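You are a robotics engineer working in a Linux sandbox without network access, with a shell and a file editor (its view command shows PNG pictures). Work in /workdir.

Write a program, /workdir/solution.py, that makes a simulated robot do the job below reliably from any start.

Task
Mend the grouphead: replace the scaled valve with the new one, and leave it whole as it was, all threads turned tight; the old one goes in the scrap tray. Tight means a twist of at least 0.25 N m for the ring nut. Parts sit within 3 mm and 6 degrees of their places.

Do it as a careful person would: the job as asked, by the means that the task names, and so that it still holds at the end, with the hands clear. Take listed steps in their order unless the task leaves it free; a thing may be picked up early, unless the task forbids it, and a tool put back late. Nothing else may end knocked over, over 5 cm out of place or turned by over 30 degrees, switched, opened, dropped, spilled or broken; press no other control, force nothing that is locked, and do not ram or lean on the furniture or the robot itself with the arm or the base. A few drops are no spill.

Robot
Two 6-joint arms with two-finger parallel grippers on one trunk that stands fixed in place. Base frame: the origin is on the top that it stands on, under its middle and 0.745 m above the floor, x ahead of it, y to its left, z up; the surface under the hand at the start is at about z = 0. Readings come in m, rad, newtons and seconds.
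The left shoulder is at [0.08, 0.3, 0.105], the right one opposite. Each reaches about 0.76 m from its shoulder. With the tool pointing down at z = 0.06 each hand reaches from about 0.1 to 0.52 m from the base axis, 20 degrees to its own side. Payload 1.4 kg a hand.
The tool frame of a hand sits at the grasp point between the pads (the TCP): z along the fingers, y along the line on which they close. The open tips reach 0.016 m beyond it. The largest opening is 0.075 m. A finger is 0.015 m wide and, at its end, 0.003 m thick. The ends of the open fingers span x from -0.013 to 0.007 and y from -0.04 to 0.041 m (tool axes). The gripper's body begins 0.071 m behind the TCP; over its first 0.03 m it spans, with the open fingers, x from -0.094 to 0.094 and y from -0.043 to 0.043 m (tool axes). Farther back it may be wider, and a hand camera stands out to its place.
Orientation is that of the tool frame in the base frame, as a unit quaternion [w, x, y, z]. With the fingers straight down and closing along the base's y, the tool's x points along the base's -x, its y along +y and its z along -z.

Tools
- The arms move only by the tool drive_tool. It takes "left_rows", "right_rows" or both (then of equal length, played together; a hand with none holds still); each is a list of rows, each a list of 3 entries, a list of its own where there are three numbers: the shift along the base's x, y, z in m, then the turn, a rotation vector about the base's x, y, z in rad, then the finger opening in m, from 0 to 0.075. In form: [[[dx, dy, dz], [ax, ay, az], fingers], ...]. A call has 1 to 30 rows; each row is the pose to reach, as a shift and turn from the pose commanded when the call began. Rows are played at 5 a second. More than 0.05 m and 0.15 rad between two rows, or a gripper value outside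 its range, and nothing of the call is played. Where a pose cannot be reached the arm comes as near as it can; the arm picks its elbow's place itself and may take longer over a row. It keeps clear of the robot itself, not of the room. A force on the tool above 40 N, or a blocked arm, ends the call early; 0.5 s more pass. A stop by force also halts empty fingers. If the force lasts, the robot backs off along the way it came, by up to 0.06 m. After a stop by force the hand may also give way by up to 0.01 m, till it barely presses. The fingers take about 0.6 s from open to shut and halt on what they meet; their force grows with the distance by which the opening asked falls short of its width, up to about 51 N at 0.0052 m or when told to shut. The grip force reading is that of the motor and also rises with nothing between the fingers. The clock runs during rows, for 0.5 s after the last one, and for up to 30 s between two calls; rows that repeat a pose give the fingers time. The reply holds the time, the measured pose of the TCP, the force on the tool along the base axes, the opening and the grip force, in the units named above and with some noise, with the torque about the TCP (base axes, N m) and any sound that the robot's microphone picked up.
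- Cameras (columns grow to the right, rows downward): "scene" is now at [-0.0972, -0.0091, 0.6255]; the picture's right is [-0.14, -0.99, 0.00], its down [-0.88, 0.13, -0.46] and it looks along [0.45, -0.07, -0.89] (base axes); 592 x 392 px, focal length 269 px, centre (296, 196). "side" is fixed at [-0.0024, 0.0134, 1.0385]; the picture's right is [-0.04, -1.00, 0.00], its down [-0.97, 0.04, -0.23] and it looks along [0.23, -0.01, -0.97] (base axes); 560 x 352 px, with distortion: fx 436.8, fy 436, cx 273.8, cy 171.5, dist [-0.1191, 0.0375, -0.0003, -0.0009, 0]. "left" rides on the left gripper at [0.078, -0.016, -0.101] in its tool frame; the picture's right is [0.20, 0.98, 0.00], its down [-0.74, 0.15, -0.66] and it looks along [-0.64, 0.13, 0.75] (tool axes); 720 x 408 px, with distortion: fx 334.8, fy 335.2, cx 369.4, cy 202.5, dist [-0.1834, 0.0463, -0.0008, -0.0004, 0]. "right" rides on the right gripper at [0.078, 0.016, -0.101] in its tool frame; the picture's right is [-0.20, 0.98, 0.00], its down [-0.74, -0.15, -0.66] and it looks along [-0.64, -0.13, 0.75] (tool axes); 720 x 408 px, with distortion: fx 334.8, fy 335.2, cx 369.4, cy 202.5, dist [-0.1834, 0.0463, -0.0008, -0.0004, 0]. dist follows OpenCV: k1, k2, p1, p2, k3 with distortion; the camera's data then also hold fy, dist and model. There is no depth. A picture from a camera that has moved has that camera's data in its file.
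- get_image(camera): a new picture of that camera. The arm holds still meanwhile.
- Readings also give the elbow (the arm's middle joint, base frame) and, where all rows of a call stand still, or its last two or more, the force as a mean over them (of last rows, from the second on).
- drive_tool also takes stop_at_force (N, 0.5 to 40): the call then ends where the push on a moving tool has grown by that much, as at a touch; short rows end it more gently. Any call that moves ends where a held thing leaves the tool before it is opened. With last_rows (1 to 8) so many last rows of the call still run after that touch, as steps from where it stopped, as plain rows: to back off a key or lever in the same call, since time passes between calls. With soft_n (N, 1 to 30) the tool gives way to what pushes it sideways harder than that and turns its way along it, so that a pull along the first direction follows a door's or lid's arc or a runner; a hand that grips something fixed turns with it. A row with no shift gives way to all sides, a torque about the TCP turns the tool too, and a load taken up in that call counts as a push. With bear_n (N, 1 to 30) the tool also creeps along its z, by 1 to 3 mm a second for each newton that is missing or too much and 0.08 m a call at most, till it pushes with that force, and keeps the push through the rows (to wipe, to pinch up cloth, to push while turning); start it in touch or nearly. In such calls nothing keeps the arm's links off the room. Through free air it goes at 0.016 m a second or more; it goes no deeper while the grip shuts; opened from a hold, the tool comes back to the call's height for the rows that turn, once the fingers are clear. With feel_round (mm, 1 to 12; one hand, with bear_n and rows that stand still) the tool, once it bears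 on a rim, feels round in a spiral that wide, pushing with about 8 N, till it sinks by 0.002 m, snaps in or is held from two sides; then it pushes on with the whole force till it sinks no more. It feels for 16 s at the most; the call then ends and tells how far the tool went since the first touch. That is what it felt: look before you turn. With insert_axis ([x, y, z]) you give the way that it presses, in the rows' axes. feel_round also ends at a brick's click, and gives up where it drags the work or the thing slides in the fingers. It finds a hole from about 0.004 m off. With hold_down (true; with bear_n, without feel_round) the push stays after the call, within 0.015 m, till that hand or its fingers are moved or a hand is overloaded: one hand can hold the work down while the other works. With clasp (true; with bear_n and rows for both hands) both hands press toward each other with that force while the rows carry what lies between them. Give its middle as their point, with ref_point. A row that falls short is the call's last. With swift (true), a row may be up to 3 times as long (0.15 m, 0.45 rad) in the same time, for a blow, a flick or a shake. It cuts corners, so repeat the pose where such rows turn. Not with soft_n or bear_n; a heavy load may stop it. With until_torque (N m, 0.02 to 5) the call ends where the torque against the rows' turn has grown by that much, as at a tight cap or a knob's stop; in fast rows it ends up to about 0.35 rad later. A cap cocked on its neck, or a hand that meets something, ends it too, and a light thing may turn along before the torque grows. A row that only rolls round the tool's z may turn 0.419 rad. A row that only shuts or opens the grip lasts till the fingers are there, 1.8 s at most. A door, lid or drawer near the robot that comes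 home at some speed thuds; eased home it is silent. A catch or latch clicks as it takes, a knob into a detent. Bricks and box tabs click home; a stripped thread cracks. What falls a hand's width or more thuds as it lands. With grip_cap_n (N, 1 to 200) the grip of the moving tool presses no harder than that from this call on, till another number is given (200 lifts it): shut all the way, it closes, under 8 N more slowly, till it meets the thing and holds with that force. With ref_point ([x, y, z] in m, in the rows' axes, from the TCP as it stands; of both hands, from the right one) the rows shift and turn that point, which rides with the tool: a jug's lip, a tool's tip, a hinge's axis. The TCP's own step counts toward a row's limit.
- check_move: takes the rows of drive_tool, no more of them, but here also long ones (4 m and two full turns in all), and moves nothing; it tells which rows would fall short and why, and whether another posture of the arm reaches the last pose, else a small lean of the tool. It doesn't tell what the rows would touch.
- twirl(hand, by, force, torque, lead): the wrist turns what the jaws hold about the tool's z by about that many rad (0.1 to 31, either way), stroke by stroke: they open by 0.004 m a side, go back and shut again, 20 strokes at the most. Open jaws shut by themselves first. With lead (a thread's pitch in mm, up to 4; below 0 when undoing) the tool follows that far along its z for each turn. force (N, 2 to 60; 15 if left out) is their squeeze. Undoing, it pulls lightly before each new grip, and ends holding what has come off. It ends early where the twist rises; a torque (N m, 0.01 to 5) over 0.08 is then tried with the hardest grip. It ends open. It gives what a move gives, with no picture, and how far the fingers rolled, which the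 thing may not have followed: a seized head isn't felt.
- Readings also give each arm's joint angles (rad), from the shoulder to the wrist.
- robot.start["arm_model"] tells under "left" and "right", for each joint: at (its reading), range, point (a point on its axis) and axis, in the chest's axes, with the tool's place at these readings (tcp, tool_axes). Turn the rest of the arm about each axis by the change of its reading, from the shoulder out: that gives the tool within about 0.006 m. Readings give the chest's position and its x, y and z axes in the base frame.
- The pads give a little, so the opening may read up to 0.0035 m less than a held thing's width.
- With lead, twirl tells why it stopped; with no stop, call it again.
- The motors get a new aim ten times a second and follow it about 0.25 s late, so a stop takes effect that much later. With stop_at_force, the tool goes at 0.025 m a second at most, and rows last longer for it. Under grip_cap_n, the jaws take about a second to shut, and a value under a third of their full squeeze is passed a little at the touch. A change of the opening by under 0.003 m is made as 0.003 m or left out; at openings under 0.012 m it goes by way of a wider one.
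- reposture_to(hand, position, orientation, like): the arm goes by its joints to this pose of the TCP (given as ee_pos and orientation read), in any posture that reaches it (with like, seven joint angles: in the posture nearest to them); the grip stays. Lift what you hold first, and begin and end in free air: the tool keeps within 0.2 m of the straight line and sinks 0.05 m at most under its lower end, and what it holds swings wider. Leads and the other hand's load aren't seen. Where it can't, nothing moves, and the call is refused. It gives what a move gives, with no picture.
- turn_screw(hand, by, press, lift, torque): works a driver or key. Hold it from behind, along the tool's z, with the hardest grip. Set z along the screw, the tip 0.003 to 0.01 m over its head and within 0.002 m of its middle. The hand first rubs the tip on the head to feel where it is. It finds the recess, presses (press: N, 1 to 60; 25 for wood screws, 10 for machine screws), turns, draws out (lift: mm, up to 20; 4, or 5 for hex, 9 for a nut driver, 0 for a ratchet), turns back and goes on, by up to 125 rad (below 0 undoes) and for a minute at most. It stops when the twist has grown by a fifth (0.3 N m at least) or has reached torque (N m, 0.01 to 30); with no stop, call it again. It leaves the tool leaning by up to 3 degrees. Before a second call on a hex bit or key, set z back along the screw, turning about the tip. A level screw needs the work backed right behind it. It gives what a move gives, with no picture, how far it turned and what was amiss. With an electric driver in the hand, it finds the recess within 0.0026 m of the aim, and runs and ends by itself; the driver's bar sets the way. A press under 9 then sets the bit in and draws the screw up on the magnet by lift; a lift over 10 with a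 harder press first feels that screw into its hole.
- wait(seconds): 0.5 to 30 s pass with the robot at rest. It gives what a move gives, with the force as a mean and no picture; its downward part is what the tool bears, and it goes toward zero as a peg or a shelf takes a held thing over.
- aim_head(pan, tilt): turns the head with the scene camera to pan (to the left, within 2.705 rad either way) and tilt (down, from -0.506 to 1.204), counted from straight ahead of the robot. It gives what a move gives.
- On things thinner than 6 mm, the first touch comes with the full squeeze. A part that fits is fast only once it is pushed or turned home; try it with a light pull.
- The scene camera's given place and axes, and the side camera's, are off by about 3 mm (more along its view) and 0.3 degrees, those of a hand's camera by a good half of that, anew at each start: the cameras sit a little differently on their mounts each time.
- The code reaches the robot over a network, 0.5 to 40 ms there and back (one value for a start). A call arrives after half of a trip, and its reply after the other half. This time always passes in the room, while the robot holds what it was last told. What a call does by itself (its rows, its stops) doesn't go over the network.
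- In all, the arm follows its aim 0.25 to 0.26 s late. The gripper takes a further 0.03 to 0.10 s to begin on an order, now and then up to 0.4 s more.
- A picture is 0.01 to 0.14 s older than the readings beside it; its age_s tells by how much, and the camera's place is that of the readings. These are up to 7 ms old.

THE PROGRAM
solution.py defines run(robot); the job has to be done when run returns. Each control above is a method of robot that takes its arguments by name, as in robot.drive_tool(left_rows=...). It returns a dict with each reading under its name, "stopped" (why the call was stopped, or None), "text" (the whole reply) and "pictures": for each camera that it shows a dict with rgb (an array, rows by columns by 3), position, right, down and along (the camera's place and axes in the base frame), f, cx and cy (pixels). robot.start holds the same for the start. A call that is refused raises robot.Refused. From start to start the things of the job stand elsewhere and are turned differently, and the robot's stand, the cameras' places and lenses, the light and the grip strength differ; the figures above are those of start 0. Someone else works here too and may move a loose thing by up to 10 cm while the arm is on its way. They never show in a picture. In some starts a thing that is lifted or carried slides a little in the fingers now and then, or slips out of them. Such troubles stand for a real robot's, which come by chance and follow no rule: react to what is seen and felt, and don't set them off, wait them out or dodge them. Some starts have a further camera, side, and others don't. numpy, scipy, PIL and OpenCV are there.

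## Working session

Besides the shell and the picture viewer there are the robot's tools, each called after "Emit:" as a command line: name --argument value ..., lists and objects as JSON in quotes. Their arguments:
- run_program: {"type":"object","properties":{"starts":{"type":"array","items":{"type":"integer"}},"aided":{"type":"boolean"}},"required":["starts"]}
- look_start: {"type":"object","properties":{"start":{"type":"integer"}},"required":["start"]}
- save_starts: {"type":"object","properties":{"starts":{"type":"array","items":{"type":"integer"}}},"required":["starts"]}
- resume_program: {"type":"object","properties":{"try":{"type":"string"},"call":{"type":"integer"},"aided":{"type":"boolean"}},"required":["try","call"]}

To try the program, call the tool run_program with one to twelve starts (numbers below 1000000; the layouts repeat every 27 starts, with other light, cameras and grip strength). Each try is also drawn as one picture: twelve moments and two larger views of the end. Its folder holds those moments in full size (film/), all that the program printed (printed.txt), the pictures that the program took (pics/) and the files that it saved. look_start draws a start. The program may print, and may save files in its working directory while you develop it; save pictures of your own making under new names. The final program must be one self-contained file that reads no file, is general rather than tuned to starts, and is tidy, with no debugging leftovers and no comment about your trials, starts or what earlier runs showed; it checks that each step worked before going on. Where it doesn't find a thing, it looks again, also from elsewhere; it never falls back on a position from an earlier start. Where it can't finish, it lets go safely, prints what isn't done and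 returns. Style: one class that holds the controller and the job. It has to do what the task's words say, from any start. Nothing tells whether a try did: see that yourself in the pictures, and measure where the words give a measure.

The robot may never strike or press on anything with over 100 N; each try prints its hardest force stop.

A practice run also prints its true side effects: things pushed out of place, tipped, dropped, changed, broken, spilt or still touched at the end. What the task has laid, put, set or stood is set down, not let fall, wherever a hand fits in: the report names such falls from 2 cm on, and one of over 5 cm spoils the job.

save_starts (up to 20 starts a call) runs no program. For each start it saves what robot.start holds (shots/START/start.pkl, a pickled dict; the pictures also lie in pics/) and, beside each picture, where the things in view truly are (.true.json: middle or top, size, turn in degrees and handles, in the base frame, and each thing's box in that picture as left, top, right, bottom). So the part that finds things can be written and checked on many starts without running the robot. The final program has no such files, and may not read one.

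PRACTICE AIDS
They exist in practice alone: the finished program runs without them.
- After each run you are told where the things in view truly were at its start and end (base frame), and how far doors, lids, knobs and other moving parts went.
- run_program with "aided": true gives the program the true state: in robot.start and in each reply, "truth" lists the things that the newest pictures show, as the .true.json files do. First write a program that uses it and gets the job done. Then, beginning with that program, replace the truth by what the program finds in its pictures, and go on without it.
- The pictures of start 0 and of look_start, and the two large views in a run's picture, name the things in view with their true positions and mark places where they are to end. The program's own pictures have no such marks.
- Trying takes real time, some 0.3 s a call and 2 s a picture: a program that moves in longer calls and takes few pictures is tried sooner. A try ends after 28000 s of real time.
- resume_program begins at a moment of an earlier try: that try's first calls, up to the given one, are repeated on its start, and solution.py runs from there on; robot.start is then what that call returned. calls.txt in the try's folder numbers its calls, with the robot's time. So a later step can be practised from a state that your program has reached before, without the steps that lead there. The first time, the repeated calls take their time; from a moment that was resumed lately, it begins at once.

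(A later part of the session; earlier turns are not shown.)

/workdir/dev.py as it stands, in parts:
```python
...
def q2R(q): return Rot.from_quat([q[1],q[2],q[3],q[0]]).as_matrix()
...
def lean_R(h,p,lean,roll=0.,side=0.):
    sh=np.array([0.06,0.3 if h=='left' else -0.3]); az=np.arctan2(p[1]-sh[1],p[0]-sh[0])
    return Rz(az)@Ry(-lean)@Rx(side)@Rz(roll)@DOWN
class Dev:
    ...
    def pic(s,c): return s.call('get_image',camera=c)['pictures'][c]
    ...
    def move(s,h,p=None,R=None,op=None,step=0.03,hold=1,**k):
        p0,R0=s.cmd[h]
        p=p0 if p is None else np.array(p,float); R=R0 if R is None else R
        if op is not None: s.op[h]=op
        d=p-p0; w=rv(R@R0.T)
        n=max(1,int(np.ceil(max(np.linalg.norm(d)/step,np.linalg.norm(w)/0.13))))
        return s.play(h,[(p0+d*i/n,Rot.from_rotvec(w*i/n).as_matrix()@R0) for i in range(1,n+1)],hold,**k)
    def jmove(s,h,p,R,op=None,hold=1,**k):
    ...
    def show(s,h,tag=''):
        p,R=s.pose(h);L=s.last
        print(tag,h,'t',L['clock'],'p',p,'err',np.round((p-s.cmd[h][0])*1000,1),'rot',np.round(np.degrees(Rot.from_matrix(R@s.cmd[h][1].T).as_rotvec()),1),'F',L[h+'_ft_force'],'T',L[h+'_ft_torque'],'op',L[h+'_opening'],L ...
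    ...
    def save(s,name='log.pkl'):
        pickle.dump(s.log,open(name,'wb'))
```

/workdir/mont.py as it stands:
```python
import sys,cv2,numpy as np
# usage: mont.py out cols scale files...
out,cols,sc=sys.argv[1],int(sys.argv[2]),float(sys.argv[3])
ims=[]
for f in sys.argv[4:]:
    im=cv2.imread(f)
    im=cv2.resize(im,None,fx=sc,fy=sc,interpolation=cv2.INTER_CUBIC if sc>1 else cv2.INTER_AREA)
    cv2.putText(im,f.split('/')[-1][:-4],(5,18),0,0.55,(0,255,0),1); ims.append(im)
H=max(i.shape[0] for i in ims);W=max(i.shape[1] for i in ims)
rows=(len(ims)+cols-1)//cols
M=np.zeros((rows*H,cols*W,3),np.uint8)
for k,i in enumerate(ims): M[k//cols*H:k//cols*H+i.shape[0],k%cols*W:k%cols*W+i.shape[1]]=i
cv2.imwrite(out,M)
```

Emit:
run_program --starts '[0]'

```text
start 0: the program ran to its end; ended at 62 s after 56 calls; force stops 0; side effects: none; picture: runs/004_start0/film.png
truly, at the start (base frame, m): new valve middle [0.301, -0.079, 0.043], turned -7.0 degrees; valve cover middle [0.3, 0.125, 0.108], turned -90.0 degrees; ring nut middle [0.3, 0.125, 0.096], turned -90.0 degrees; scrap tray top [0.23, -0.04, 0.016], turned 90.0 degrees; grouphead leaflet middle [0.532, 0.165, 0.133], turned -90.0 degrees; spare grouphead middle [0.278, 0.125, 0.055], turned -90.0 degrees; white parts board middle [0.285, 0.125, 0.014], turned -90.0 degrees; scrap tray middle [0.23, -0.04, 0.023], turned -90.0 degrees
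truly, at the end (base frame, m): new valve middle [0.301, -0.079, 0.043], turned -7.0 degrees; valve cover middle [0.3, 0.125, 0.108], turned -90.0 degrees; ring nut middle [0.3, 0.125, 0.096], turned -90.0 degrees; scrap tray top [0.23, -0.04, 0.016], turned 90.0 degrees; spare grouphead middle [0.278, 0.125, 0.055], turned -90.0 degrees; scrap tray middle [0.23, -0.04, 0.023], turned -90.0 degrees; white parts board middle [0.285, 0.125, 0.014], turned -90.0 degrees; grouphead leaflet middle [0.532, 0.165, 0.133], turned -90.0 degrees
p [0.277  0.0349 0.1323] err [-3.  -5.1  2.3] rot [-0.1  0.6  0.3] F [-3.2, -6.1, -3.3] T [0.0, 0.02, 0.06] op 0.0749 0.0 q [1.035, 0.485, 0.0, 1.176, 1.285, 1.571, -0.367] None
 right t 41.4 p [0.2804 0.0411 0.0786] err [0.4 1.1 8.6] rot [ 0.8 -0.   0.3] F [-0.5, 0.1, 0.5] T [-0.03, 0.06, 0.03] op 0.0749 0.1 q [1.035, 0.487, 0.0, 1.388, 1.054, 1.571, -0.365] None
 right t 43.0 p [0.2514 0.0015 0.1186] err [ 1.4  1.5 -1.4] rot [-0.6  0.1  0.5] F [0.9, 2.7, 1.0] T [-0.05, 0.0, 0.0] op 0.0749 0.2 q [1.007, 0.044, 0.0, 1.834, 0.773, 1.573, -0.009] None
 right t 44.6 p [ 0.2484 -0.0505  0.1409] err [-1.6 -0.5  0.9] rot [ 0.3 -0.3  0.7] F [-4.2, -3.7, -3.2] T [0.05, -0.12, -0.02] op 0.0749 0.1 q [0.925, 0.225, 0.0, 1.497, 1.311, 1.571, -0.007] None
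 right t 45.9 p [ 0.289  -0.0888  0.1041] err [-1.   1.2  4.1] rot [ 0.4 -0.7  0.5] F [-0.3, -0.2, 2.1] T [-0.07, 0.04, 0.02] op 0.0749 0.1 q [0.747, 0.309, 0.0, 1.546, 1.272, 1.574, -0.002] None
 right t 48.1 p [ 0.2894 -0.091   0.0978] err [-0.6 -1.  -2.2] rot [-0.6  0.5  0.7] F [2.1, 2.1, 1.0] T [-0.04, 0.04, 0.05] op 0.0749 0.0 q [0.649, 0.286, 0.0, 1.606, 1.262, 1.574, 0.696] None
 right t 50.0 p [ 0.2807 -0.1302  0.0982] err [ 0.7 -0.2 -1.8] rot [-0.7  0.5 -0.7] F [2.3, 0.8, -0.3] T [-0.01, 0.01, -0.03] op 0.0749 0.1 q [0.656, 0.209, 0.0, 1.702, 1.244, 1.574, 0.01] None
 right t 51.8 p [ 0.2802 -0.1305  0.0396] err [ 0.2 -0.5 -0.4] rot [ 0.1  0.8 -0.4] F [1.9, 2.4, 0.3] T [0.01, 0.02, -0.04] op 0.0749 0.0 q [0.703, -0.201, 0.0, 2.386, 0.466, 1.587, -0.248] None
 right t 53.4 p [ 0.2809 -0.1308  0.1392] err [ 0.9 -0.8 -0.8] rot [-0.2 -0.6  0.6] F [-2.2, -0.4, -0.9] T [-0.04, -0.05, 0.03] op 0.0749 0.0 q [0.658, -0.093, 0.0, 1.85, 1.077, 1.574, -0.014] None
 right t 55.4 p [ 0.1533 -0.0494  0.1601] err [3.3 0.6 0.1] rot [-0.6  0.2 -0.6] F [0.3, 2.2, 1.0] T [-0.02, -0.03, -0.05] op 0.0749 0.1 q [1.213, -0.295, 0.0, 1.965, 0.981, 1.569, -0.002] None
 left t 57.2 p [0.2039 0.1473 0.1597] err [ 3.9 -2.7 -0.3] rot [-0.3 -0.4 -0.1] F [1.8, -1.1, 0.7] T [-0.04, -0.06, -0.02] op 0.0749 0.1 q [0.817, -0.07, 0.0, 1.754, 1.449, 1.573, -0.005] None
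 left t 60.0 p [0.2037 0.1465 0.1598] err [ 3.7 -3.5 -0.2] rot [-0.3 -0.5 -0.8] F [1.2, -2.3, 2.3] T [-0.03, -0.05, -0.04] op 0.0749 0.2 q [0.642, -0.159, 0.0, 1.833, 1.459, 1.573, 1.007] None
 left t 62.2 p [0.2034 0.148  0.1593] err [ 3.4 -2.  -0.7] rot [-0.3 -0.4 -0.5] F [1.1, -1.6, 1.5] T [0.04, -0.04, -0.02] op 0.0 35.7 q [0.637, -0.162, 0.0, 1.838, 1.459, 1.573, 1.009] None
```

```bash
cd /workdir; ls runs/004_start0/pics/*.png | tail -n +5 | tr '\n' ' '; F=$(ls runs/004_start0/pics/*.png | tail -n +5); python3 mont.py tmp/a.png 3 0.85 $(echo "$F" | head -12); python3 mont.py tmp/b.png 3 0.85 $(echo "$F" | tail -n +13)
```

```text
runs/004_start0/pics/002_left.png runs/004_start0/pics/004_left.png runs/004_start0/pics/007_left.png runs/004_start0/pics/009_left.png runs/004_start0/pics/011_left.png runs/004_start0/pics/014_left.png runs/004_start0/pics/017_left.png runs/004_start0/pics/019_left.png runs/004_start0/pics/022_left.png runs/004_start0/pics/024_left.png runs/004_start0/pics/026_left.png runs/004_start0/pics/030_right.png runs/004_start0/pics/032_right.png runs/004_start0/pics/035_right.png runs/004_start0/pics/037_right.png runs/004_start0/pics/039_right.png runs/004_start0/pics/042_right.png runs/004_start0/pics/044_right.png runs/004_start0/pics/047_right.png runs/004_start0/pics/052_right.png runs/004_start0/pics/056_right.png runs/004_start0/pics/058_right.png runs/004_start0/pics/059_scene.png runs/004_start0/pics/061_right.png runs/004_start0/pics/062_scene.png runs/004_start0/pics/064_right.png runs/004_start0/pics/065_left.png 
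```

View /workdir/tmp/a.png

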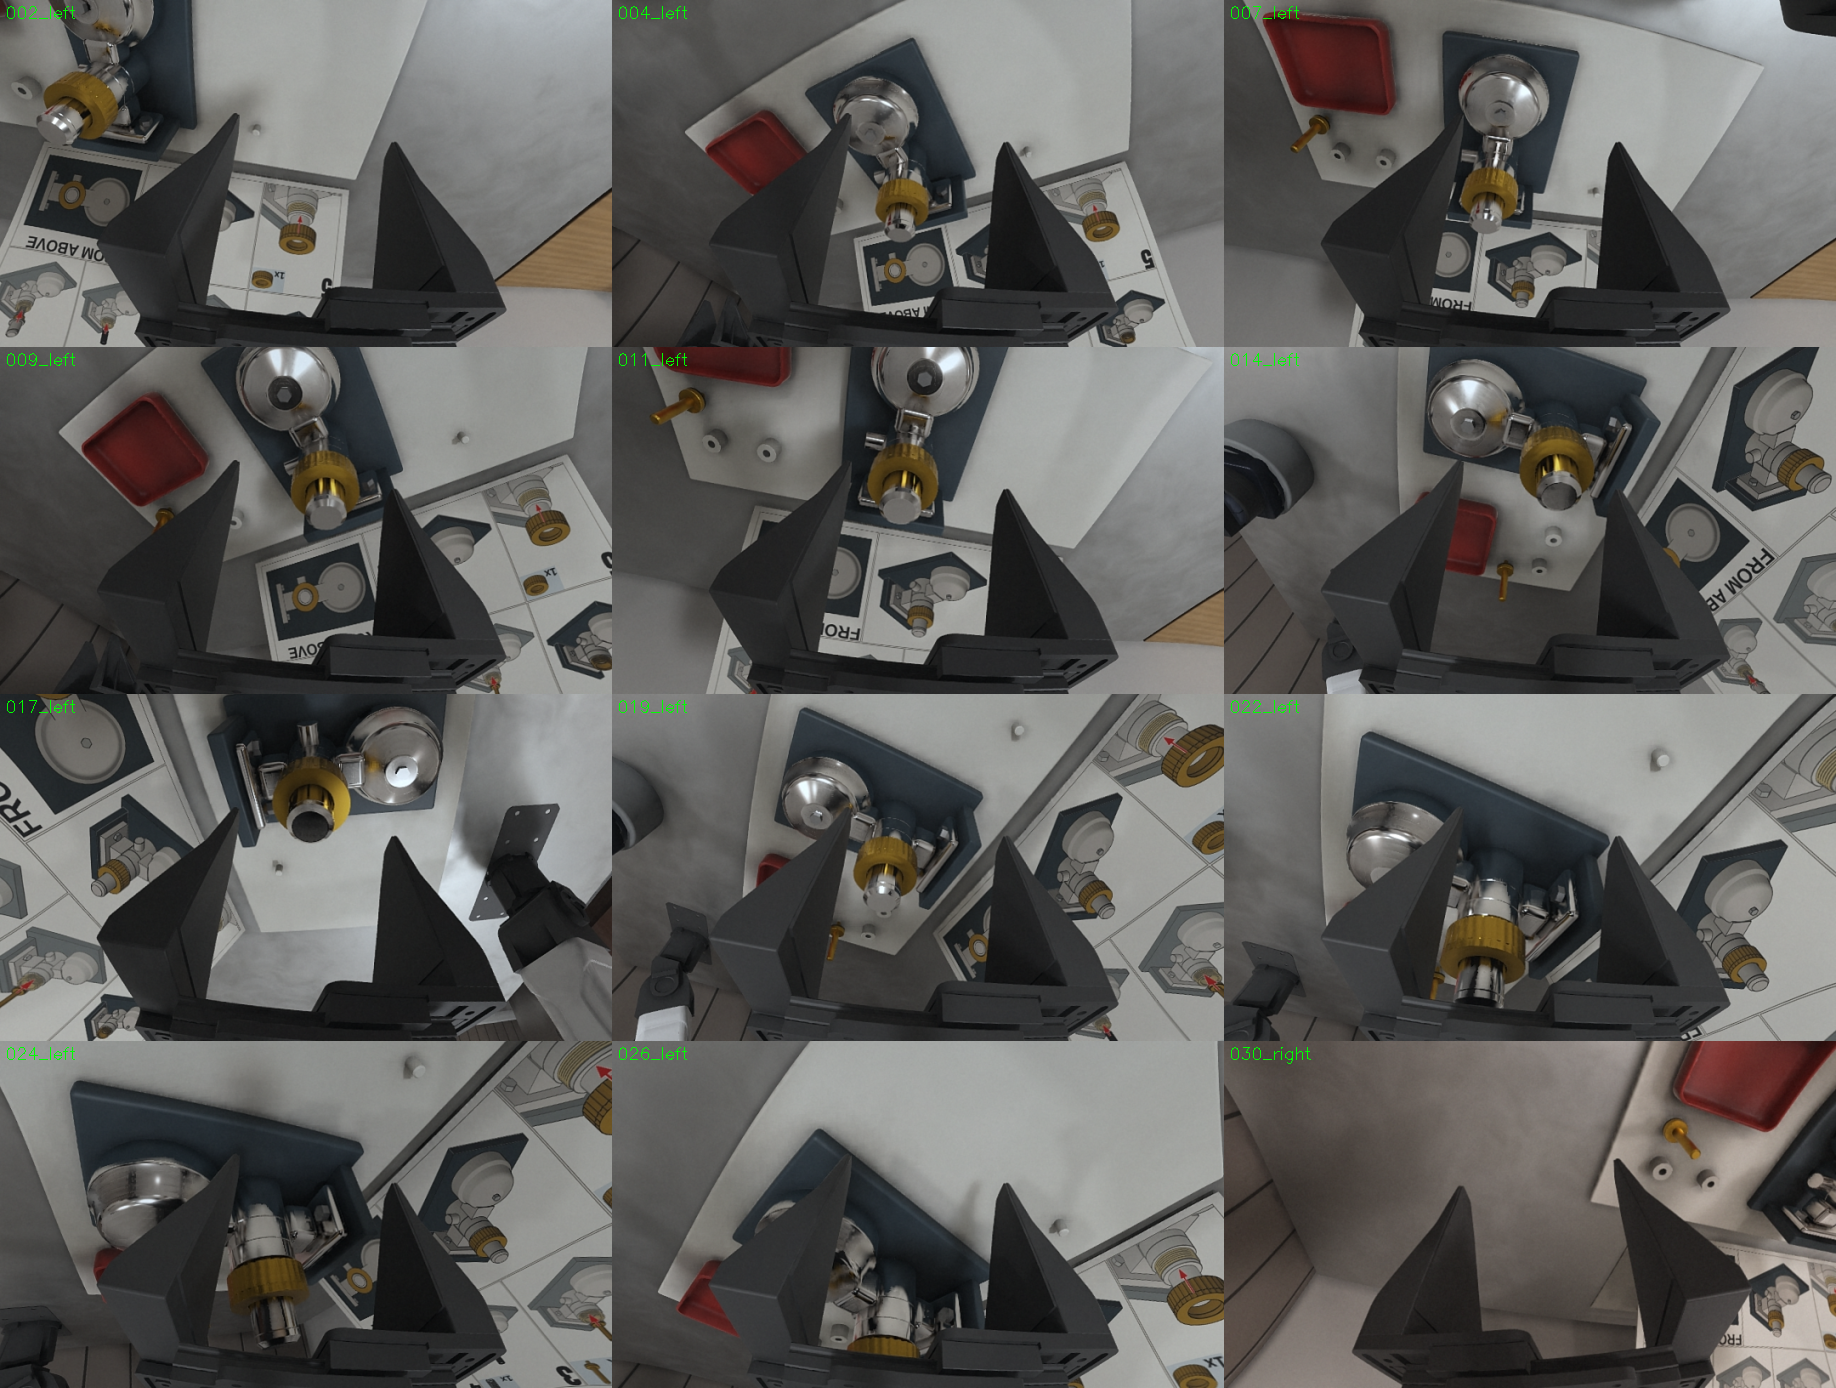

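View /workdir/tmp/b.png

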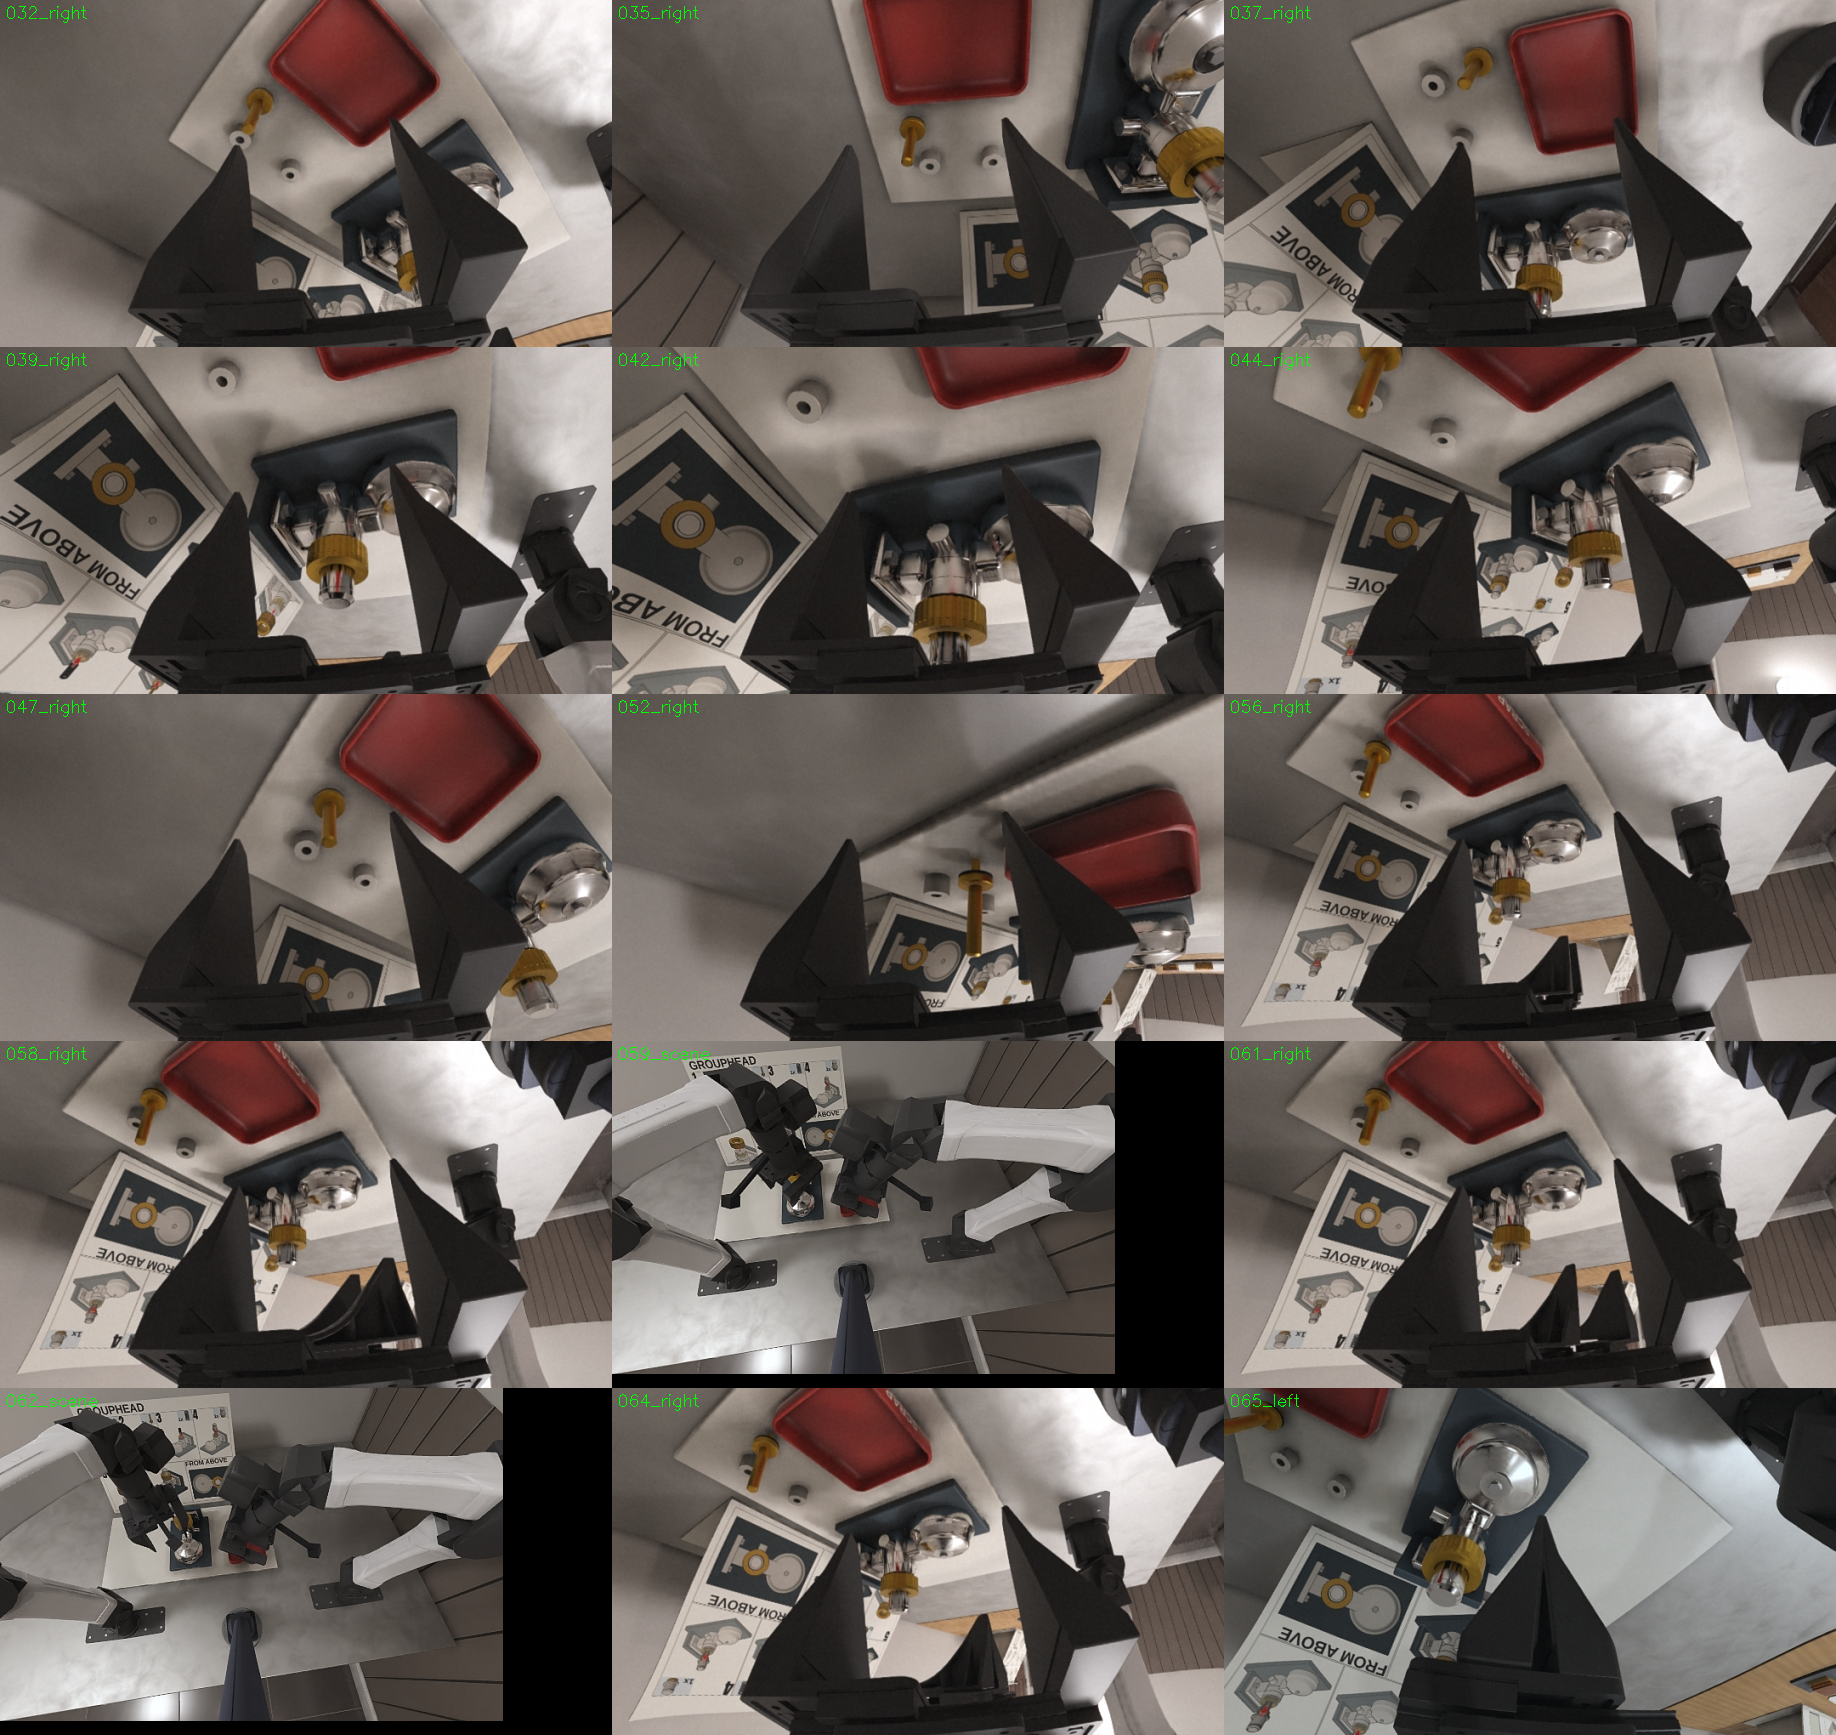

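```bash
cd /workdir; cat > crop.py <<'EOF'
import sys,cv2,numpy as np
# usage: crop.py out scale cols file:x0,y0,x1,y1 ...
out,sc,cols=sys.argv[1],float(sys.argv[2]),int(sys.argv[3])
ims=[]
for a in sys.argv[4:]:
    f,b=a.split(':'); x0,y0,x1,y1=map(int,b.split(','))
    im=cv2.imread(f)[y0:y1,x0:x1]
    im=(255*(im/255.)**0.75).astype(np.uint8)
    im=cv2.resize(im,None,fx=sc,fy=sc,interpolation=cv2.INTER_CUBIC)
    cv2.putText(im,f.split('/')[-1][:-4],(5,18),0,0.55,(0,255,0),1); ims.append(im)
H=max(i.shape[0] for i in ims);W=max(i.shape[1] for i in ims)
rows=(len(ims)+cols-1)//cols
M=np.zeros((rows*H,cols*W,3),np.uint8)
for k,i in enumerate(ims): M[k//cols*H:k//cols*H+i.shape[0],k%cols*W:k%cols*W+i.shape[1]]=i
cv2.imwrite(out,M)
EOF
P=runs/004_start0/pics; python3 crop.py tmp/a.png 3.5 2 $P/052_right.png:320,160,500,330 $P/024_left.png:210,190,410,380 $P/044_right.png:330,120,530,300 $P/039_right.png:280,140,480,320
```

```text
(no output)
```

View /workdir/tmp/a.png

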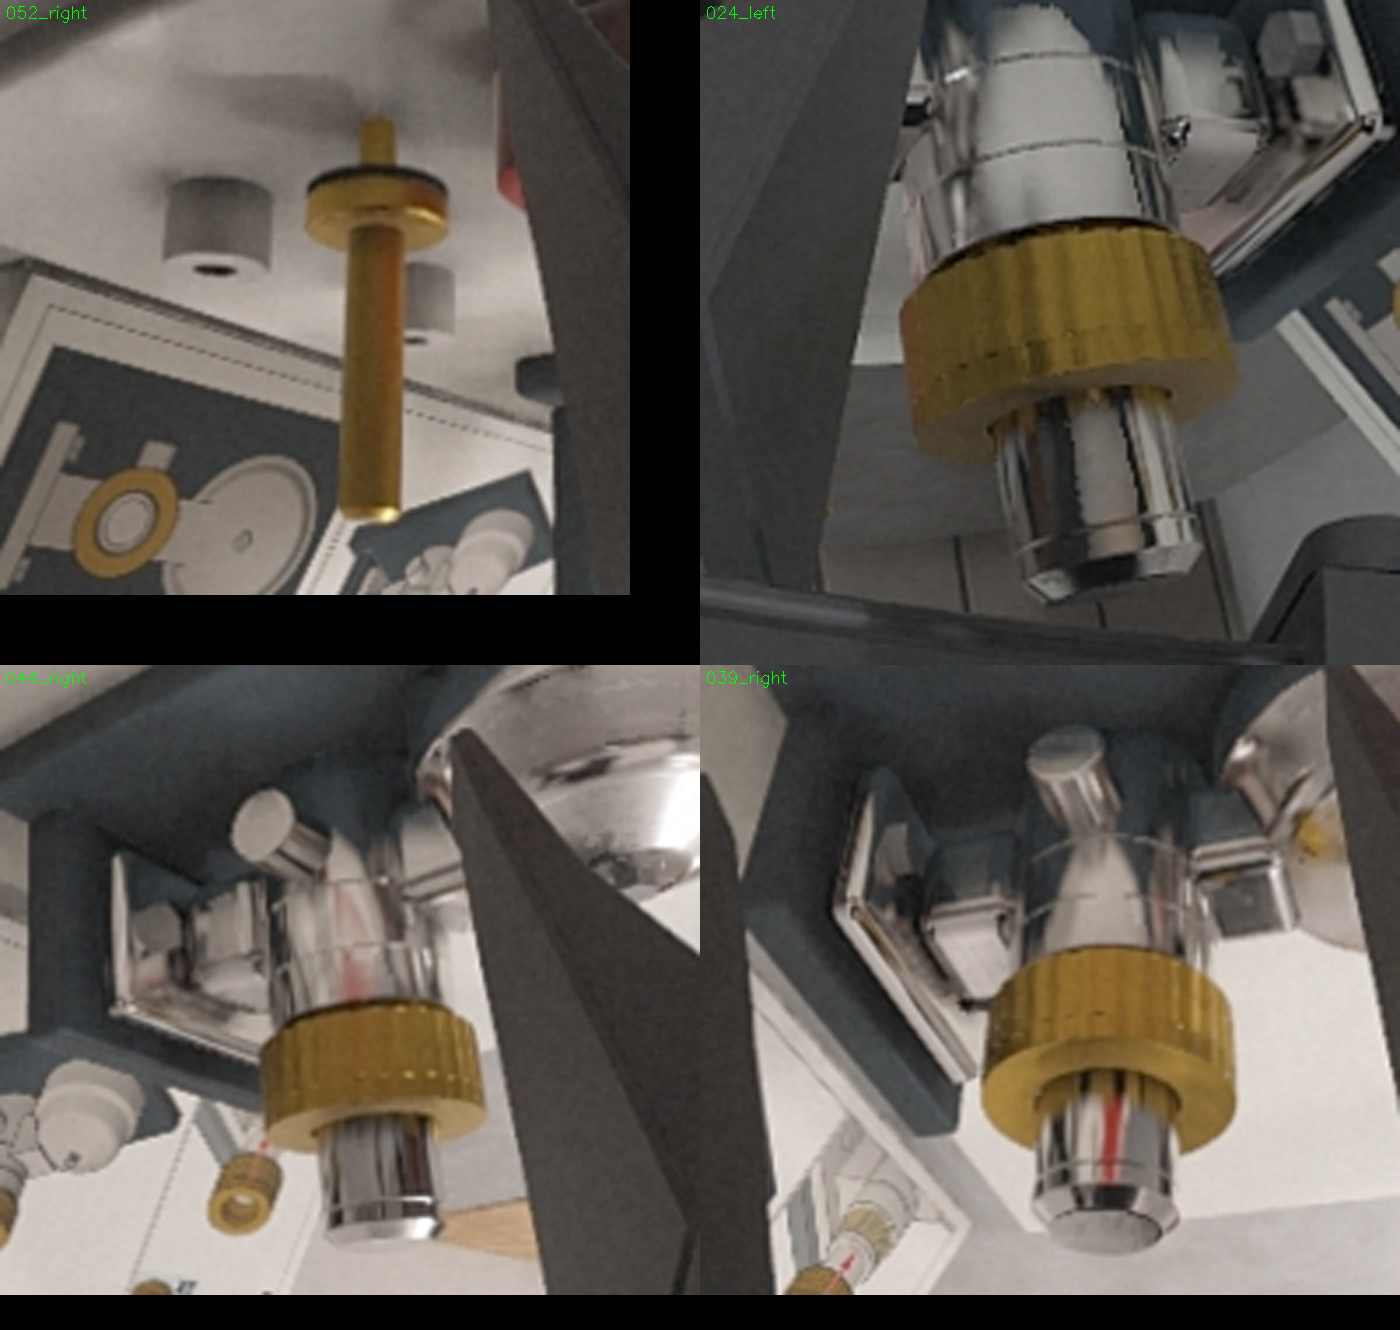

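```bash
cd /workdir; python3 -c "
from dev import *
import cv2
np.set_printoptions(precision=4,suppress=True,linewidth=200)
ims=[]
for s in range(0,27,2):
    st=pickle.load(open(f'shots/{s}/start.pkl','rb'))
    for h in ('left','right'):
        c=st['pictures'][h];R=q2R(st[h+'_orientation']);p=np.array(st[h+'_ee_pos'])
        print(s,h,R.T@(c['position']-p),R.T@c['along'],R.T@c['right'],c['f'],c['fy'],c['cx'],c['cy'],c['dist'],c['rgb'].shape)
    c=st['pictures']['scene'];print('    scene',c['f'],c['cx'],c['cy'],c['rgb'].shape,c.get('dist'), 'side',st['pictures']['side']['position'],st['pictures']['side']['f'],st['chest position'])
    ims.append(cv2.resize(st['pictures']['left']['rgb'][...,::-1],None,fx=.6,fy=.6))
cv2.imwrite('tmp/a.png',np.vstack([np.hstack(ims[r*4:r*4+4]) for r in range(3)]))
"

```

```text
0 left [ 0.0777 -0.0161 -0.1018] [-0.6434  0.1331  0.7538] [ 0.2027  0.9793 -0.0001] 334.8 335.2 369.4 202.5 [-0.1834  0.0463 -0.0008 -0.0004  0.    ] (408, 720, 3)
0 right [ 0.0775  0.0166 -0.1015] [-0.6442 -0.1311  0.7535] [-0.2018  0.9794 -0.0022] 334.8 335.2 369.4 202.5 [-0.1834  0.0463 -0.0008 -0.0004  0.    ] (408, 720, 3)
    scene 269.1 296.0 196.0 (392, 592, 3) None side [-0.0024  0.0134  1.0385] 436.8 [0.0001, -0.0001, 0.1049]
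2 left [ 0.0777 -0.016  -0.1017] [-0.6427  0.1325  0.7546] [0.203  0.9793 0.001 ] 334.8 335.2 369.4 202.5 [-0.1834  0.0463 -0.0008 -0.0004  0.    ] (408, 720, 3)
2 right [ 0.0767  0.0154 -0.1019] [-0.6425 -0.1336  0.7547] [-0.2035  0.9792  0.0002] 334.8 335.2 369.4 202.5 [-0.1834  0.0463 -0.0008 -0.0004  0.    ] (408, 720, 3)
    scene 277.4 296.0 196.0 (392, 592, 3) None side [-0.2097  0.4827  0.7969] 436.8 [0.0, 0.0001, 0.1052]
4 left [ 0.0778 -0.016  -0.1013] [-0.6426  0.1341  0.7545] [ 0.2031  0.9791 -0.0009] 334.8 335.2 369.4 202.5 [-0.1834  0.0463 -0.0008 -0.0004  0.    ] (408, 720, 3)
4 right [ 0.0774  0.0147 -0.102 ] [-0.6412 -0.1304  0.7562] [-0.2014  0.9796 -0.0018] 334.8 335.2 369.4 202.5 [-0.1834  0.0463 -0.0008 -0.0004  0.    ] (408, 720, 3)
    scene 258.2 296.0 196.0 (392, 592, 3) None side [-0.3498  0.6054  1.121 ] 436.8 [0.0, 0.0, 0.105]
6 left [ 0.0774 -0.0161 -0.1017] [-0.6428  0.1326  0.7544] [0.2028 0.9793 0.0007] 334.8 335.2 369.4 202.5 [-0.1834  0.0463 -0.0008 -0.0004  0.    ] (408, 720, 3)
6 right [ 0.0787  0.0166 -0.1015] [-0.6426 -0.133   0.7546] [-0.2021  0.9794  0.0005] 334.8 335.2 369.4 202.5 [-0.1834  0.0463 -0.0008 -0.0004  0.    ] (408, 720, 3)
    scene 229.2 296.0 196.0 (392, 592, 3) None side [-0.2184 -0.401   0.8459] 436.8 [0.0, -0.0, 0.1051]
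8 left [ 0.0774 -0.0158 -0.1015] [-0.642   0.1309  0.7555] [0.2013 0.9795 0.0013] 334.8 335.2 369.4 202.5 [-0.1834  0.0463 -0.0008 -0.0004  0.    ] (408, 720, 3)
8 right [ 0.0784  0.0157 -0.1015] [-0.6416 -0.134   0.7553] [-0.2035  0.9791  0.0007] 334.8 335.2 369.4 202.5 [-0.1834  0.0463 -0.0008 -0.0004  0.    ] (408, 720, 3)
    scene 248.7 296.0 196.0 (392, 592, 3) None side [-0.0511 -0.3955  0.8938] 436.8 [-0.0001, 0.0001, 0.1051]
10 left [ 0.0775 -0.0162 -0.1018] [-0.6409  0.1342  0.7558] [0.2049 0.9788 0.0001] 334.8 335.2 369.4 202.5 [-0.1834  0.0463 -0.0008 -0.0004  0.    ] (408, 720, 3)
10 right [ 0.0789  0.0159 -0.1014] [-0.642  -0.1328  0.7551] [-0.2012  0.9796  0.0013] 334.8 335.2 369.4 202.5 [-0.1834  0.0463 -0.0008 -0.0004  0.    ] (408, 720, 3)
    scene 270.8 296.0 196.0 (392, 592, 3) None side [-0.1437 -0.4039  0.7932] 436.8 [-0.0, -0.0, 0.1051]
12 left [ 0.0778 -0.016  -0.1015] [-0.6436  0.1318  0.7539] [0.2026 0.9792 0.002 ] 334.8 335.2 369.4 202.5 [-0.1834  0.0463 -0.0008 -0.0004  0.    ] (408, 720, 3)
12 right [ 0.0791  0.0157 -0.1016] [-0.6438 -0.1326  0.7536] [-0.2018  0.9794 -0.0001] 334.8 335.2 369.4 202.5 [-0.1834  0.0463 -0.0008 -0.0004  0.    ] (408, 720, 3)
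    scene 254.5 296.0 196.0 (392, 592, 3) None side [0.4736 0.4741 0.8809] 389.8 [-0.0001, 0.0001, 0.1049]
14 left [ 0.0776 -0.0161 -0.1016] [-0.644   0.1313  0.7536] [0.2017 0.9794 0.0017] 334.8 335.2 369.4 202.5 [-0.1834  0.0463 -0.0008 -0.0004  0.    ] (408, 720, 3)
14 right [ 0.0779  0.0169 -0.1016] [-0.6436 -0.1338  0.7536] [-0.2044  0.9789 -0.001 ] 334.8 335.2 369.4 202.5 [-0.1834  0.0463 -0.0008 -0.0004  0.    ] (408, 720, 3)
    scene 227.9 296.0 196.0 (392, 592, 3) None side [-0.0771 -0.4574  0.8498] 436.8 [0.0001, -0.0002, 0.1049]
16 left [ 0.0778 -0.0163 -0.1018] [-0.643   0.1333  0.7542] [ 0.2019  0.9794 -0.0009] 334.8 335.2 369.4 202.5 [-0.1834  0.0463 -0.0008 -0.0004  0.    ] (408, 720, 3)
16 right [ 0.0772  0.0175 -0.1016] [-0.6422 -0.1316  0.7551] [-0.2028  0.9793 -0.0016] 334.8 335.2 369.4 202.5 [-0.1834  0.0463 -0.0008 -0.0004  0.    ] (408, 720, 3)
    scene 220.6 296.0 196.0 (392, 592, 3) None side [0.5453 0.4578 0.8534] 436.8 [-0.0002, 0.0001, 0.105]
18 left [ 0.0777 -0.0164 -0.1017] [-0.6435  0.1348  0.7535] [0.2059 0.9785 0.0008] 334.8 335.2 369.4 202.5 [-0.1834  0.0463 -0.0008 -0.0004  0.    ] (408, 720, 3)
18 right [ 0.0792  0.0165 -0.1019] [-0.6432 -0.1302  0.7546] [-0.2001  0.9798 -0.0016] 334.8 335.2 369.4 202.5 [-0.1834  0.0463 -0.0008 -0.0004  0.    ] (408, 720, 3)
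    scene 278.5 296.0 196.0 (392, 592, 3) None side [-0.1377 -0.4107  0.8588] 436.8 [0.0001, -0.0001, 0.1051]
20 left [ 0.078  -0.0161 -0.1015] [-0.6435  0.1326  0.7538] [ 0.2012  0.9796 -0.0005] 334.8 335.2 369.4 202.5 [-0.1834  0.0463 -0.0008 -0.0004  0.    ] (408, 720, 3)
20 right [ 0.077   0.0168 -0.1019] [-0.6422 -0.1334  0.7548] [-0.2042  0.979  -0.0008] 334.8 335.2 369.4 202.5 [-0.1834  0.0463 -0.0008 -0.0004  0.    ] (408, 720, 3)
    scene 236.5 296.0 196.0 (392, 592, 3) None side [0.1077 0.4253 0.8239] 436.8 [-0.0, 0.0, 0.105]
22 left [ 0.0776 -0.0162 -0.1015] [-0.6436  0.1331  0.7537] [0.2034 0.9791 0.0008] 334.8 335.2 369.4 202.5 [-0.1834  0.0463 -0.0008 -0.0004  0.    ] (408, 720, 3)
22 right [ 0.0784  0.0151 -0.1016] [-0.6421 -0.1332  0.755 ] [-0.203   0.9792  0.0001] 334.8 335.2 369.4 202.5 [-0.1834  0.0463 -0.0008 -0.0004  0.    ] (408, 720, 3)
    scene 242.5 296.0 196.0 (392, 592, 3) None side [0.424  0.5543 0.9398] 354.8 [-0.0001, 0.0002, 0.105]
24 left [ 0.0778 -0.016  -0.1019] [-0.6421  0.1326  0.7549] [ 0.202   0.9793 -0.0003] 334.8 335.2 369.4 202.5 [-0.1834  0.0463 -0.0008 -0.0004  0.    ] (408, 720, 3)
24 right [ 0.0772  0.0149 -0.1017] [-0.6414 -0.134   0.7555] [-0.2042  0.9789  0.0002] 334.8 335.2 369.4 202.5 [-0.1834  0.0463 -0.0008 -0.0004  0.    ] (408, 720, 3)
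    scene 303.9 296.0 196.0 (392, 592, 3) None side [-0.0747 -0.3928  0.8725] 436.8 [-0.0, -0.0, 0.105]
26 left [ 0.0778 -0.0166 -0.1021] [-0.6437  0.1326  0.7538] [ 0.2006  0.9798 -0.001 ] 334.8 335.2 369.4 202.5 [-0.1834  0.0463 -0.0008 -0.0004  0.    ] (408, 720, 3)
26 right [ 0.0779  0.0174 -0.1019] [-0.6429 -0.1335  0.7543] [-0.2048  0.9788 -0.0013] 334.8 335.2 369.4 202.5 [-0.1834  0.0463 -0.0008 -0.0004  0.    ] (408, 720, 3)
    scene 221.5 296.0 196.0 (392, 592, 3) None side [0.0838 0.4764 0.8616] 434.0 [0.0, 0.0001, 0.1052]
```

View /workdir/tmp/a.png

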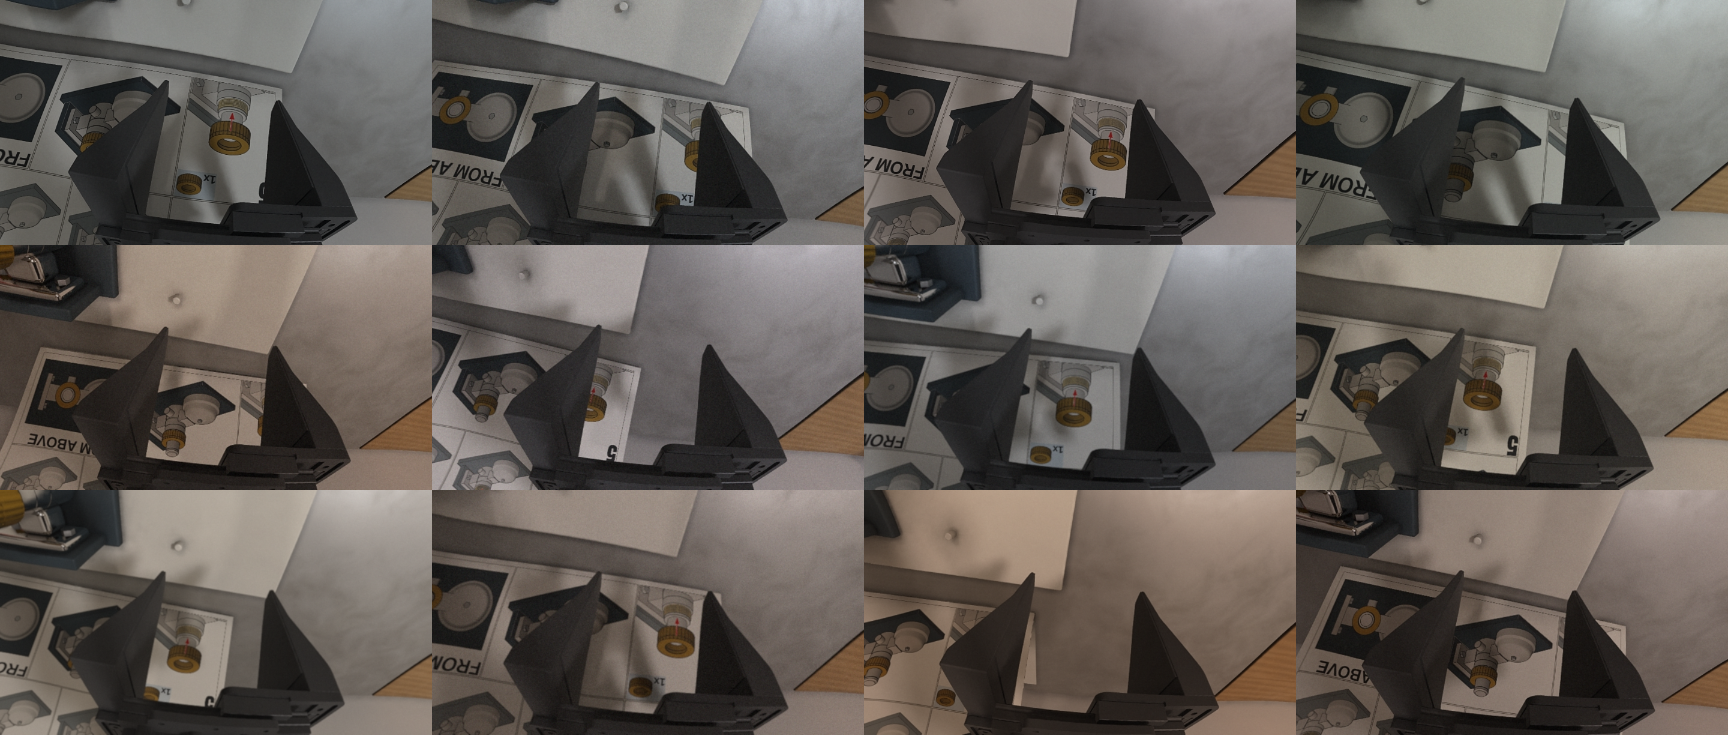

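```bash
cd /workdir; cat > solution.py <<'EOF'
import sys,os
sys.path.insert(0,'/workdir')
from dev import *
def run(robot):
    d=Dev(robot)
    def go(h,p,lean,roll=0,side=0,pic=True,**k):
        if d.jmove(h,p,lean_R(h,p,lean,roll,side),**k) is None: return
        d.show(h)
        if pic: d.pic(h)
    go('left',[0.25,0.30,0.13],0.0,pic=False)
    go('left',[0.22,0.29,0.07],-0.35,pic=False)
    for op in (0.075,0.06,0.045,0.03,0.015,0.0,0.006,0.075):
        d.move('left',op=op,hold=4); d.show('left'); d.pic('left')
    go('right',[0.25,-0.30,0.13],0.0,pic=False)
    go('right',[0.22,-0.29,0.07],-0.35,pic=False)
    for op in (0.075,0.06,0.045,0.03,0.015,0.0,0.075):
        d.move('right',op=op,hold=4); d.show('right'); d.pic('right')
    # small steps: friction
    go('left',[0.27,0.2,0.13],0.0,pic=False)
    for ax in range(3):
        for s in (1,1,1,1,1,1,-1,-1,-1,-1,-1,-1,-1,-1):
            p=d.cmd['left'][0].copy(); p[ax]+=0.0015*s
            d.move('left',p); d.show('left',f'ax{ax} {s}')
    d.save()
EOF
```

```text
(no output)
```

Emit:
run_program --starts '[0]'

```text
start 0: the program ran to its end; ended at 73 s after 77 calls; force stops 0; side effects: none; picture: runs/005_start0/film.png
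truly, at the start (base frame, m): new valve middle [0.301, -0.079, 0.043], turned -7.0 degrees; valve cover middle [0.3, 0.125, 0.108], turned -90.0 degrees; ring nut middle [0.3, 0.125, 0.096], turned -90.0 degrees; scrap tray top [0.23, -0.04, 0.016], turned 90.0 degrees; grouphead leaflet middle [0.532, 0.165, 0.133], turned -90.0 degrees; spare grouphead middle [0.278, 0.125, 0.055], turned -90.0 degrees; white parts board middle [0.285, 0.125, 0.014], turned -90.0 degrees; scrap tray middle [0.23, -0.04, 0.023], turned -90.0 degrees
truly, at the end (base frame, m): new valve middle [0.301, -0.079, 0.043], turned -7.0 degrees; valve cover middle [0.3, 0.125, 0.108], turned -90.0 degrees; ring nut middle [0.3, 0.125, 0.096], turned -90.0 degrees; scrap tray top [0.23, -0.04, 0.016], turned 90.0 degrees; spare grouphead middle [0.278, 0.125, 0.055], turned -90.0 degrees; white parts board middle [0.285, 0.125, 0.014], turned -90.0 degrees; scrap tray middle [0.23, -0.04, 0.023], turned -90.0 degrees; grouphead leaflet middle [0.532, 0.165, 0.133], turned -90.0 degrees
17] err [-0.1 -0.4 -1.3] rot [-0.6 -0.2 -0.2] F [-1.9, 0.8, -0.8] T [-0.09, -0.03, -0.06] op 0.0749 0.1 q [0.456, 0.003, 0.0, 1.794, 1.335, 1.562, 0.009] None
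ax2 1 left t 63.1 p [0.2676 0.196  0.1334] err [ 0.6 -1.  -1.1] rot [-0.7 -0.3 -0.2] F [-2.3, 1.6, -1.3] T [-0.04, -0.05, -0.03] op 0.0749 0.0 q [0.457, 0.005, 0.0, 1.785, 1.34, 1.562, 0.01] None
ax2 1 left t 64.0 p [0.2676 0.1957 0.135 ] err [ 0.6 -1.3 -1. ] rot [-0.7 -0.3 -0.2] F [-1.7, 1.7, -1.9] T [-0.07, -0.04, -0.03] op 0.0749 0.1 q [0.457, 0.005, 0.0, 1.78, 1.346, 1.564, 0.01] None
ax2 1 left t 64.9 p [0.2675 0.1958 0.1362] err [ 0.5 -1.2 -1.3] rot [-0.7 -0.3 -0.2] F [-2.7, 1.2, -0.9] T [-0.06, -0.02, 0.01] op 0.0749 0.0 q [0.457, 0.005, 0.0, 1.773, 1.353, 1.564, 0.01] None
ax2 1 left t 65.9 p [0.2672 0.1961 0.1376] err [ 0.2 -0.9 -1.4] rot [-0.6 -0.2 -0.2] F [-2.8, 2.0, -1.5] T [-0.08, -0.03, -0.05] op 0.0749 0.1 q [0.457, 0.005, 0.0, 1.768, 1.358, 1.564, 0.01] None
ax2 -1 left t 66.8 p [0.2673 0.1959 0.1375] err [ 0.3 -1.1  0. ] rot [-0.7 -0.3 -0.2] F [-1.1, 2.4, 0.2] T [-0.03, 0.02, -0.05] op 0.0749 0.1 q [0.457, 0.005, 0.0, 1.77, 1.356, 1.564, 0.01] None
ax2 -1 left t 67.7 p [0.2675 0.196  0.1374] err [ 0.5 -1.   1.4] rot [-0.7 -0.3 -0.2] F [-0.5, -0.2, 0.0] T [-0.06, 0.0, -0.02] op 0.0749 0.0 q [0.457, 0.005, 0.0, 1.77, 1.356, 1.564, 0.01] None
ax2 -1 left t 68.7 p [0.2676 0.1959 0.1373] err [ 0.6 -1.1  2.8] rot [-0.7 -0.3 -0.2] F [-0.2, 0.3, -0.1] T [-0.05, -0.02, -0.02] op 0.0749 0.0 q [0.457, 0.005, 0.0, 1.77, 1.356, 1.564, 0.01] None
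ax2 -1 left t 69.6 p [0.267  0.1961 0.1363] err [ 0.  -0.9  3.3] rot [-0.5 -0.2 -0.2] F [-0.3, -0.8, 0.6] T [0.0, 0.0, -0.03] op 0.0749 0.1 q [0.457, 0.005, 0.0, 1.773, 1.354, 1.564, 0.01] None
ax2 -1 left t 70.5 p [0.2658 0.1967 0.1346] err [-1.2 -0.3  3.1] rot [-0.4  0.1 -0.2] F [0.4, 0.2, 1.3] T [0.0, 0.05, 0.01] op 0.0749 0.0 q [0.457, 0.005, 0.0, 1.782, 1.353, 1.564, 0.01] None
ax2 -1 left t 71.4 p [0.2654 0.1969 0.1326] err [-1.6 -0.1  2.6] rot [-0.4  0.2 -0.2] F [0.6, 0.2, 1.5] T [0.02, 0.08, -0.02] op 0.0749 0.0 q [0.457, 0.005, 0.0, 1.791, 1.346, 1.564, 0.01] None
ax2 -1 left t 72.3 p [0.2651 0.1968 0.1312] err [-1.9 -0.2  2.7] rot [-0.4  0.2 -0.2] F [0.9, 0.1, 0.9] T [0.0, 0.06, -0.04] op 0.0749 0.1 q [0.459, 0.005, 0.0, 1.796, 1.34, 1.564, 0.012] None
ax2 -1 left t 73.3 p [0.266  0.1963 0.1306] err [-1.  -0.7  3.6] rot [-0.5 -0.  -0.2] F [0.5, 0.3, 1.4] T [-0.05, 0.04, -0.02] op 0.0749 0.0 q [0.459, 0.005, 0.0, 1.798, 1.335, 1.564, 0.012] None
```

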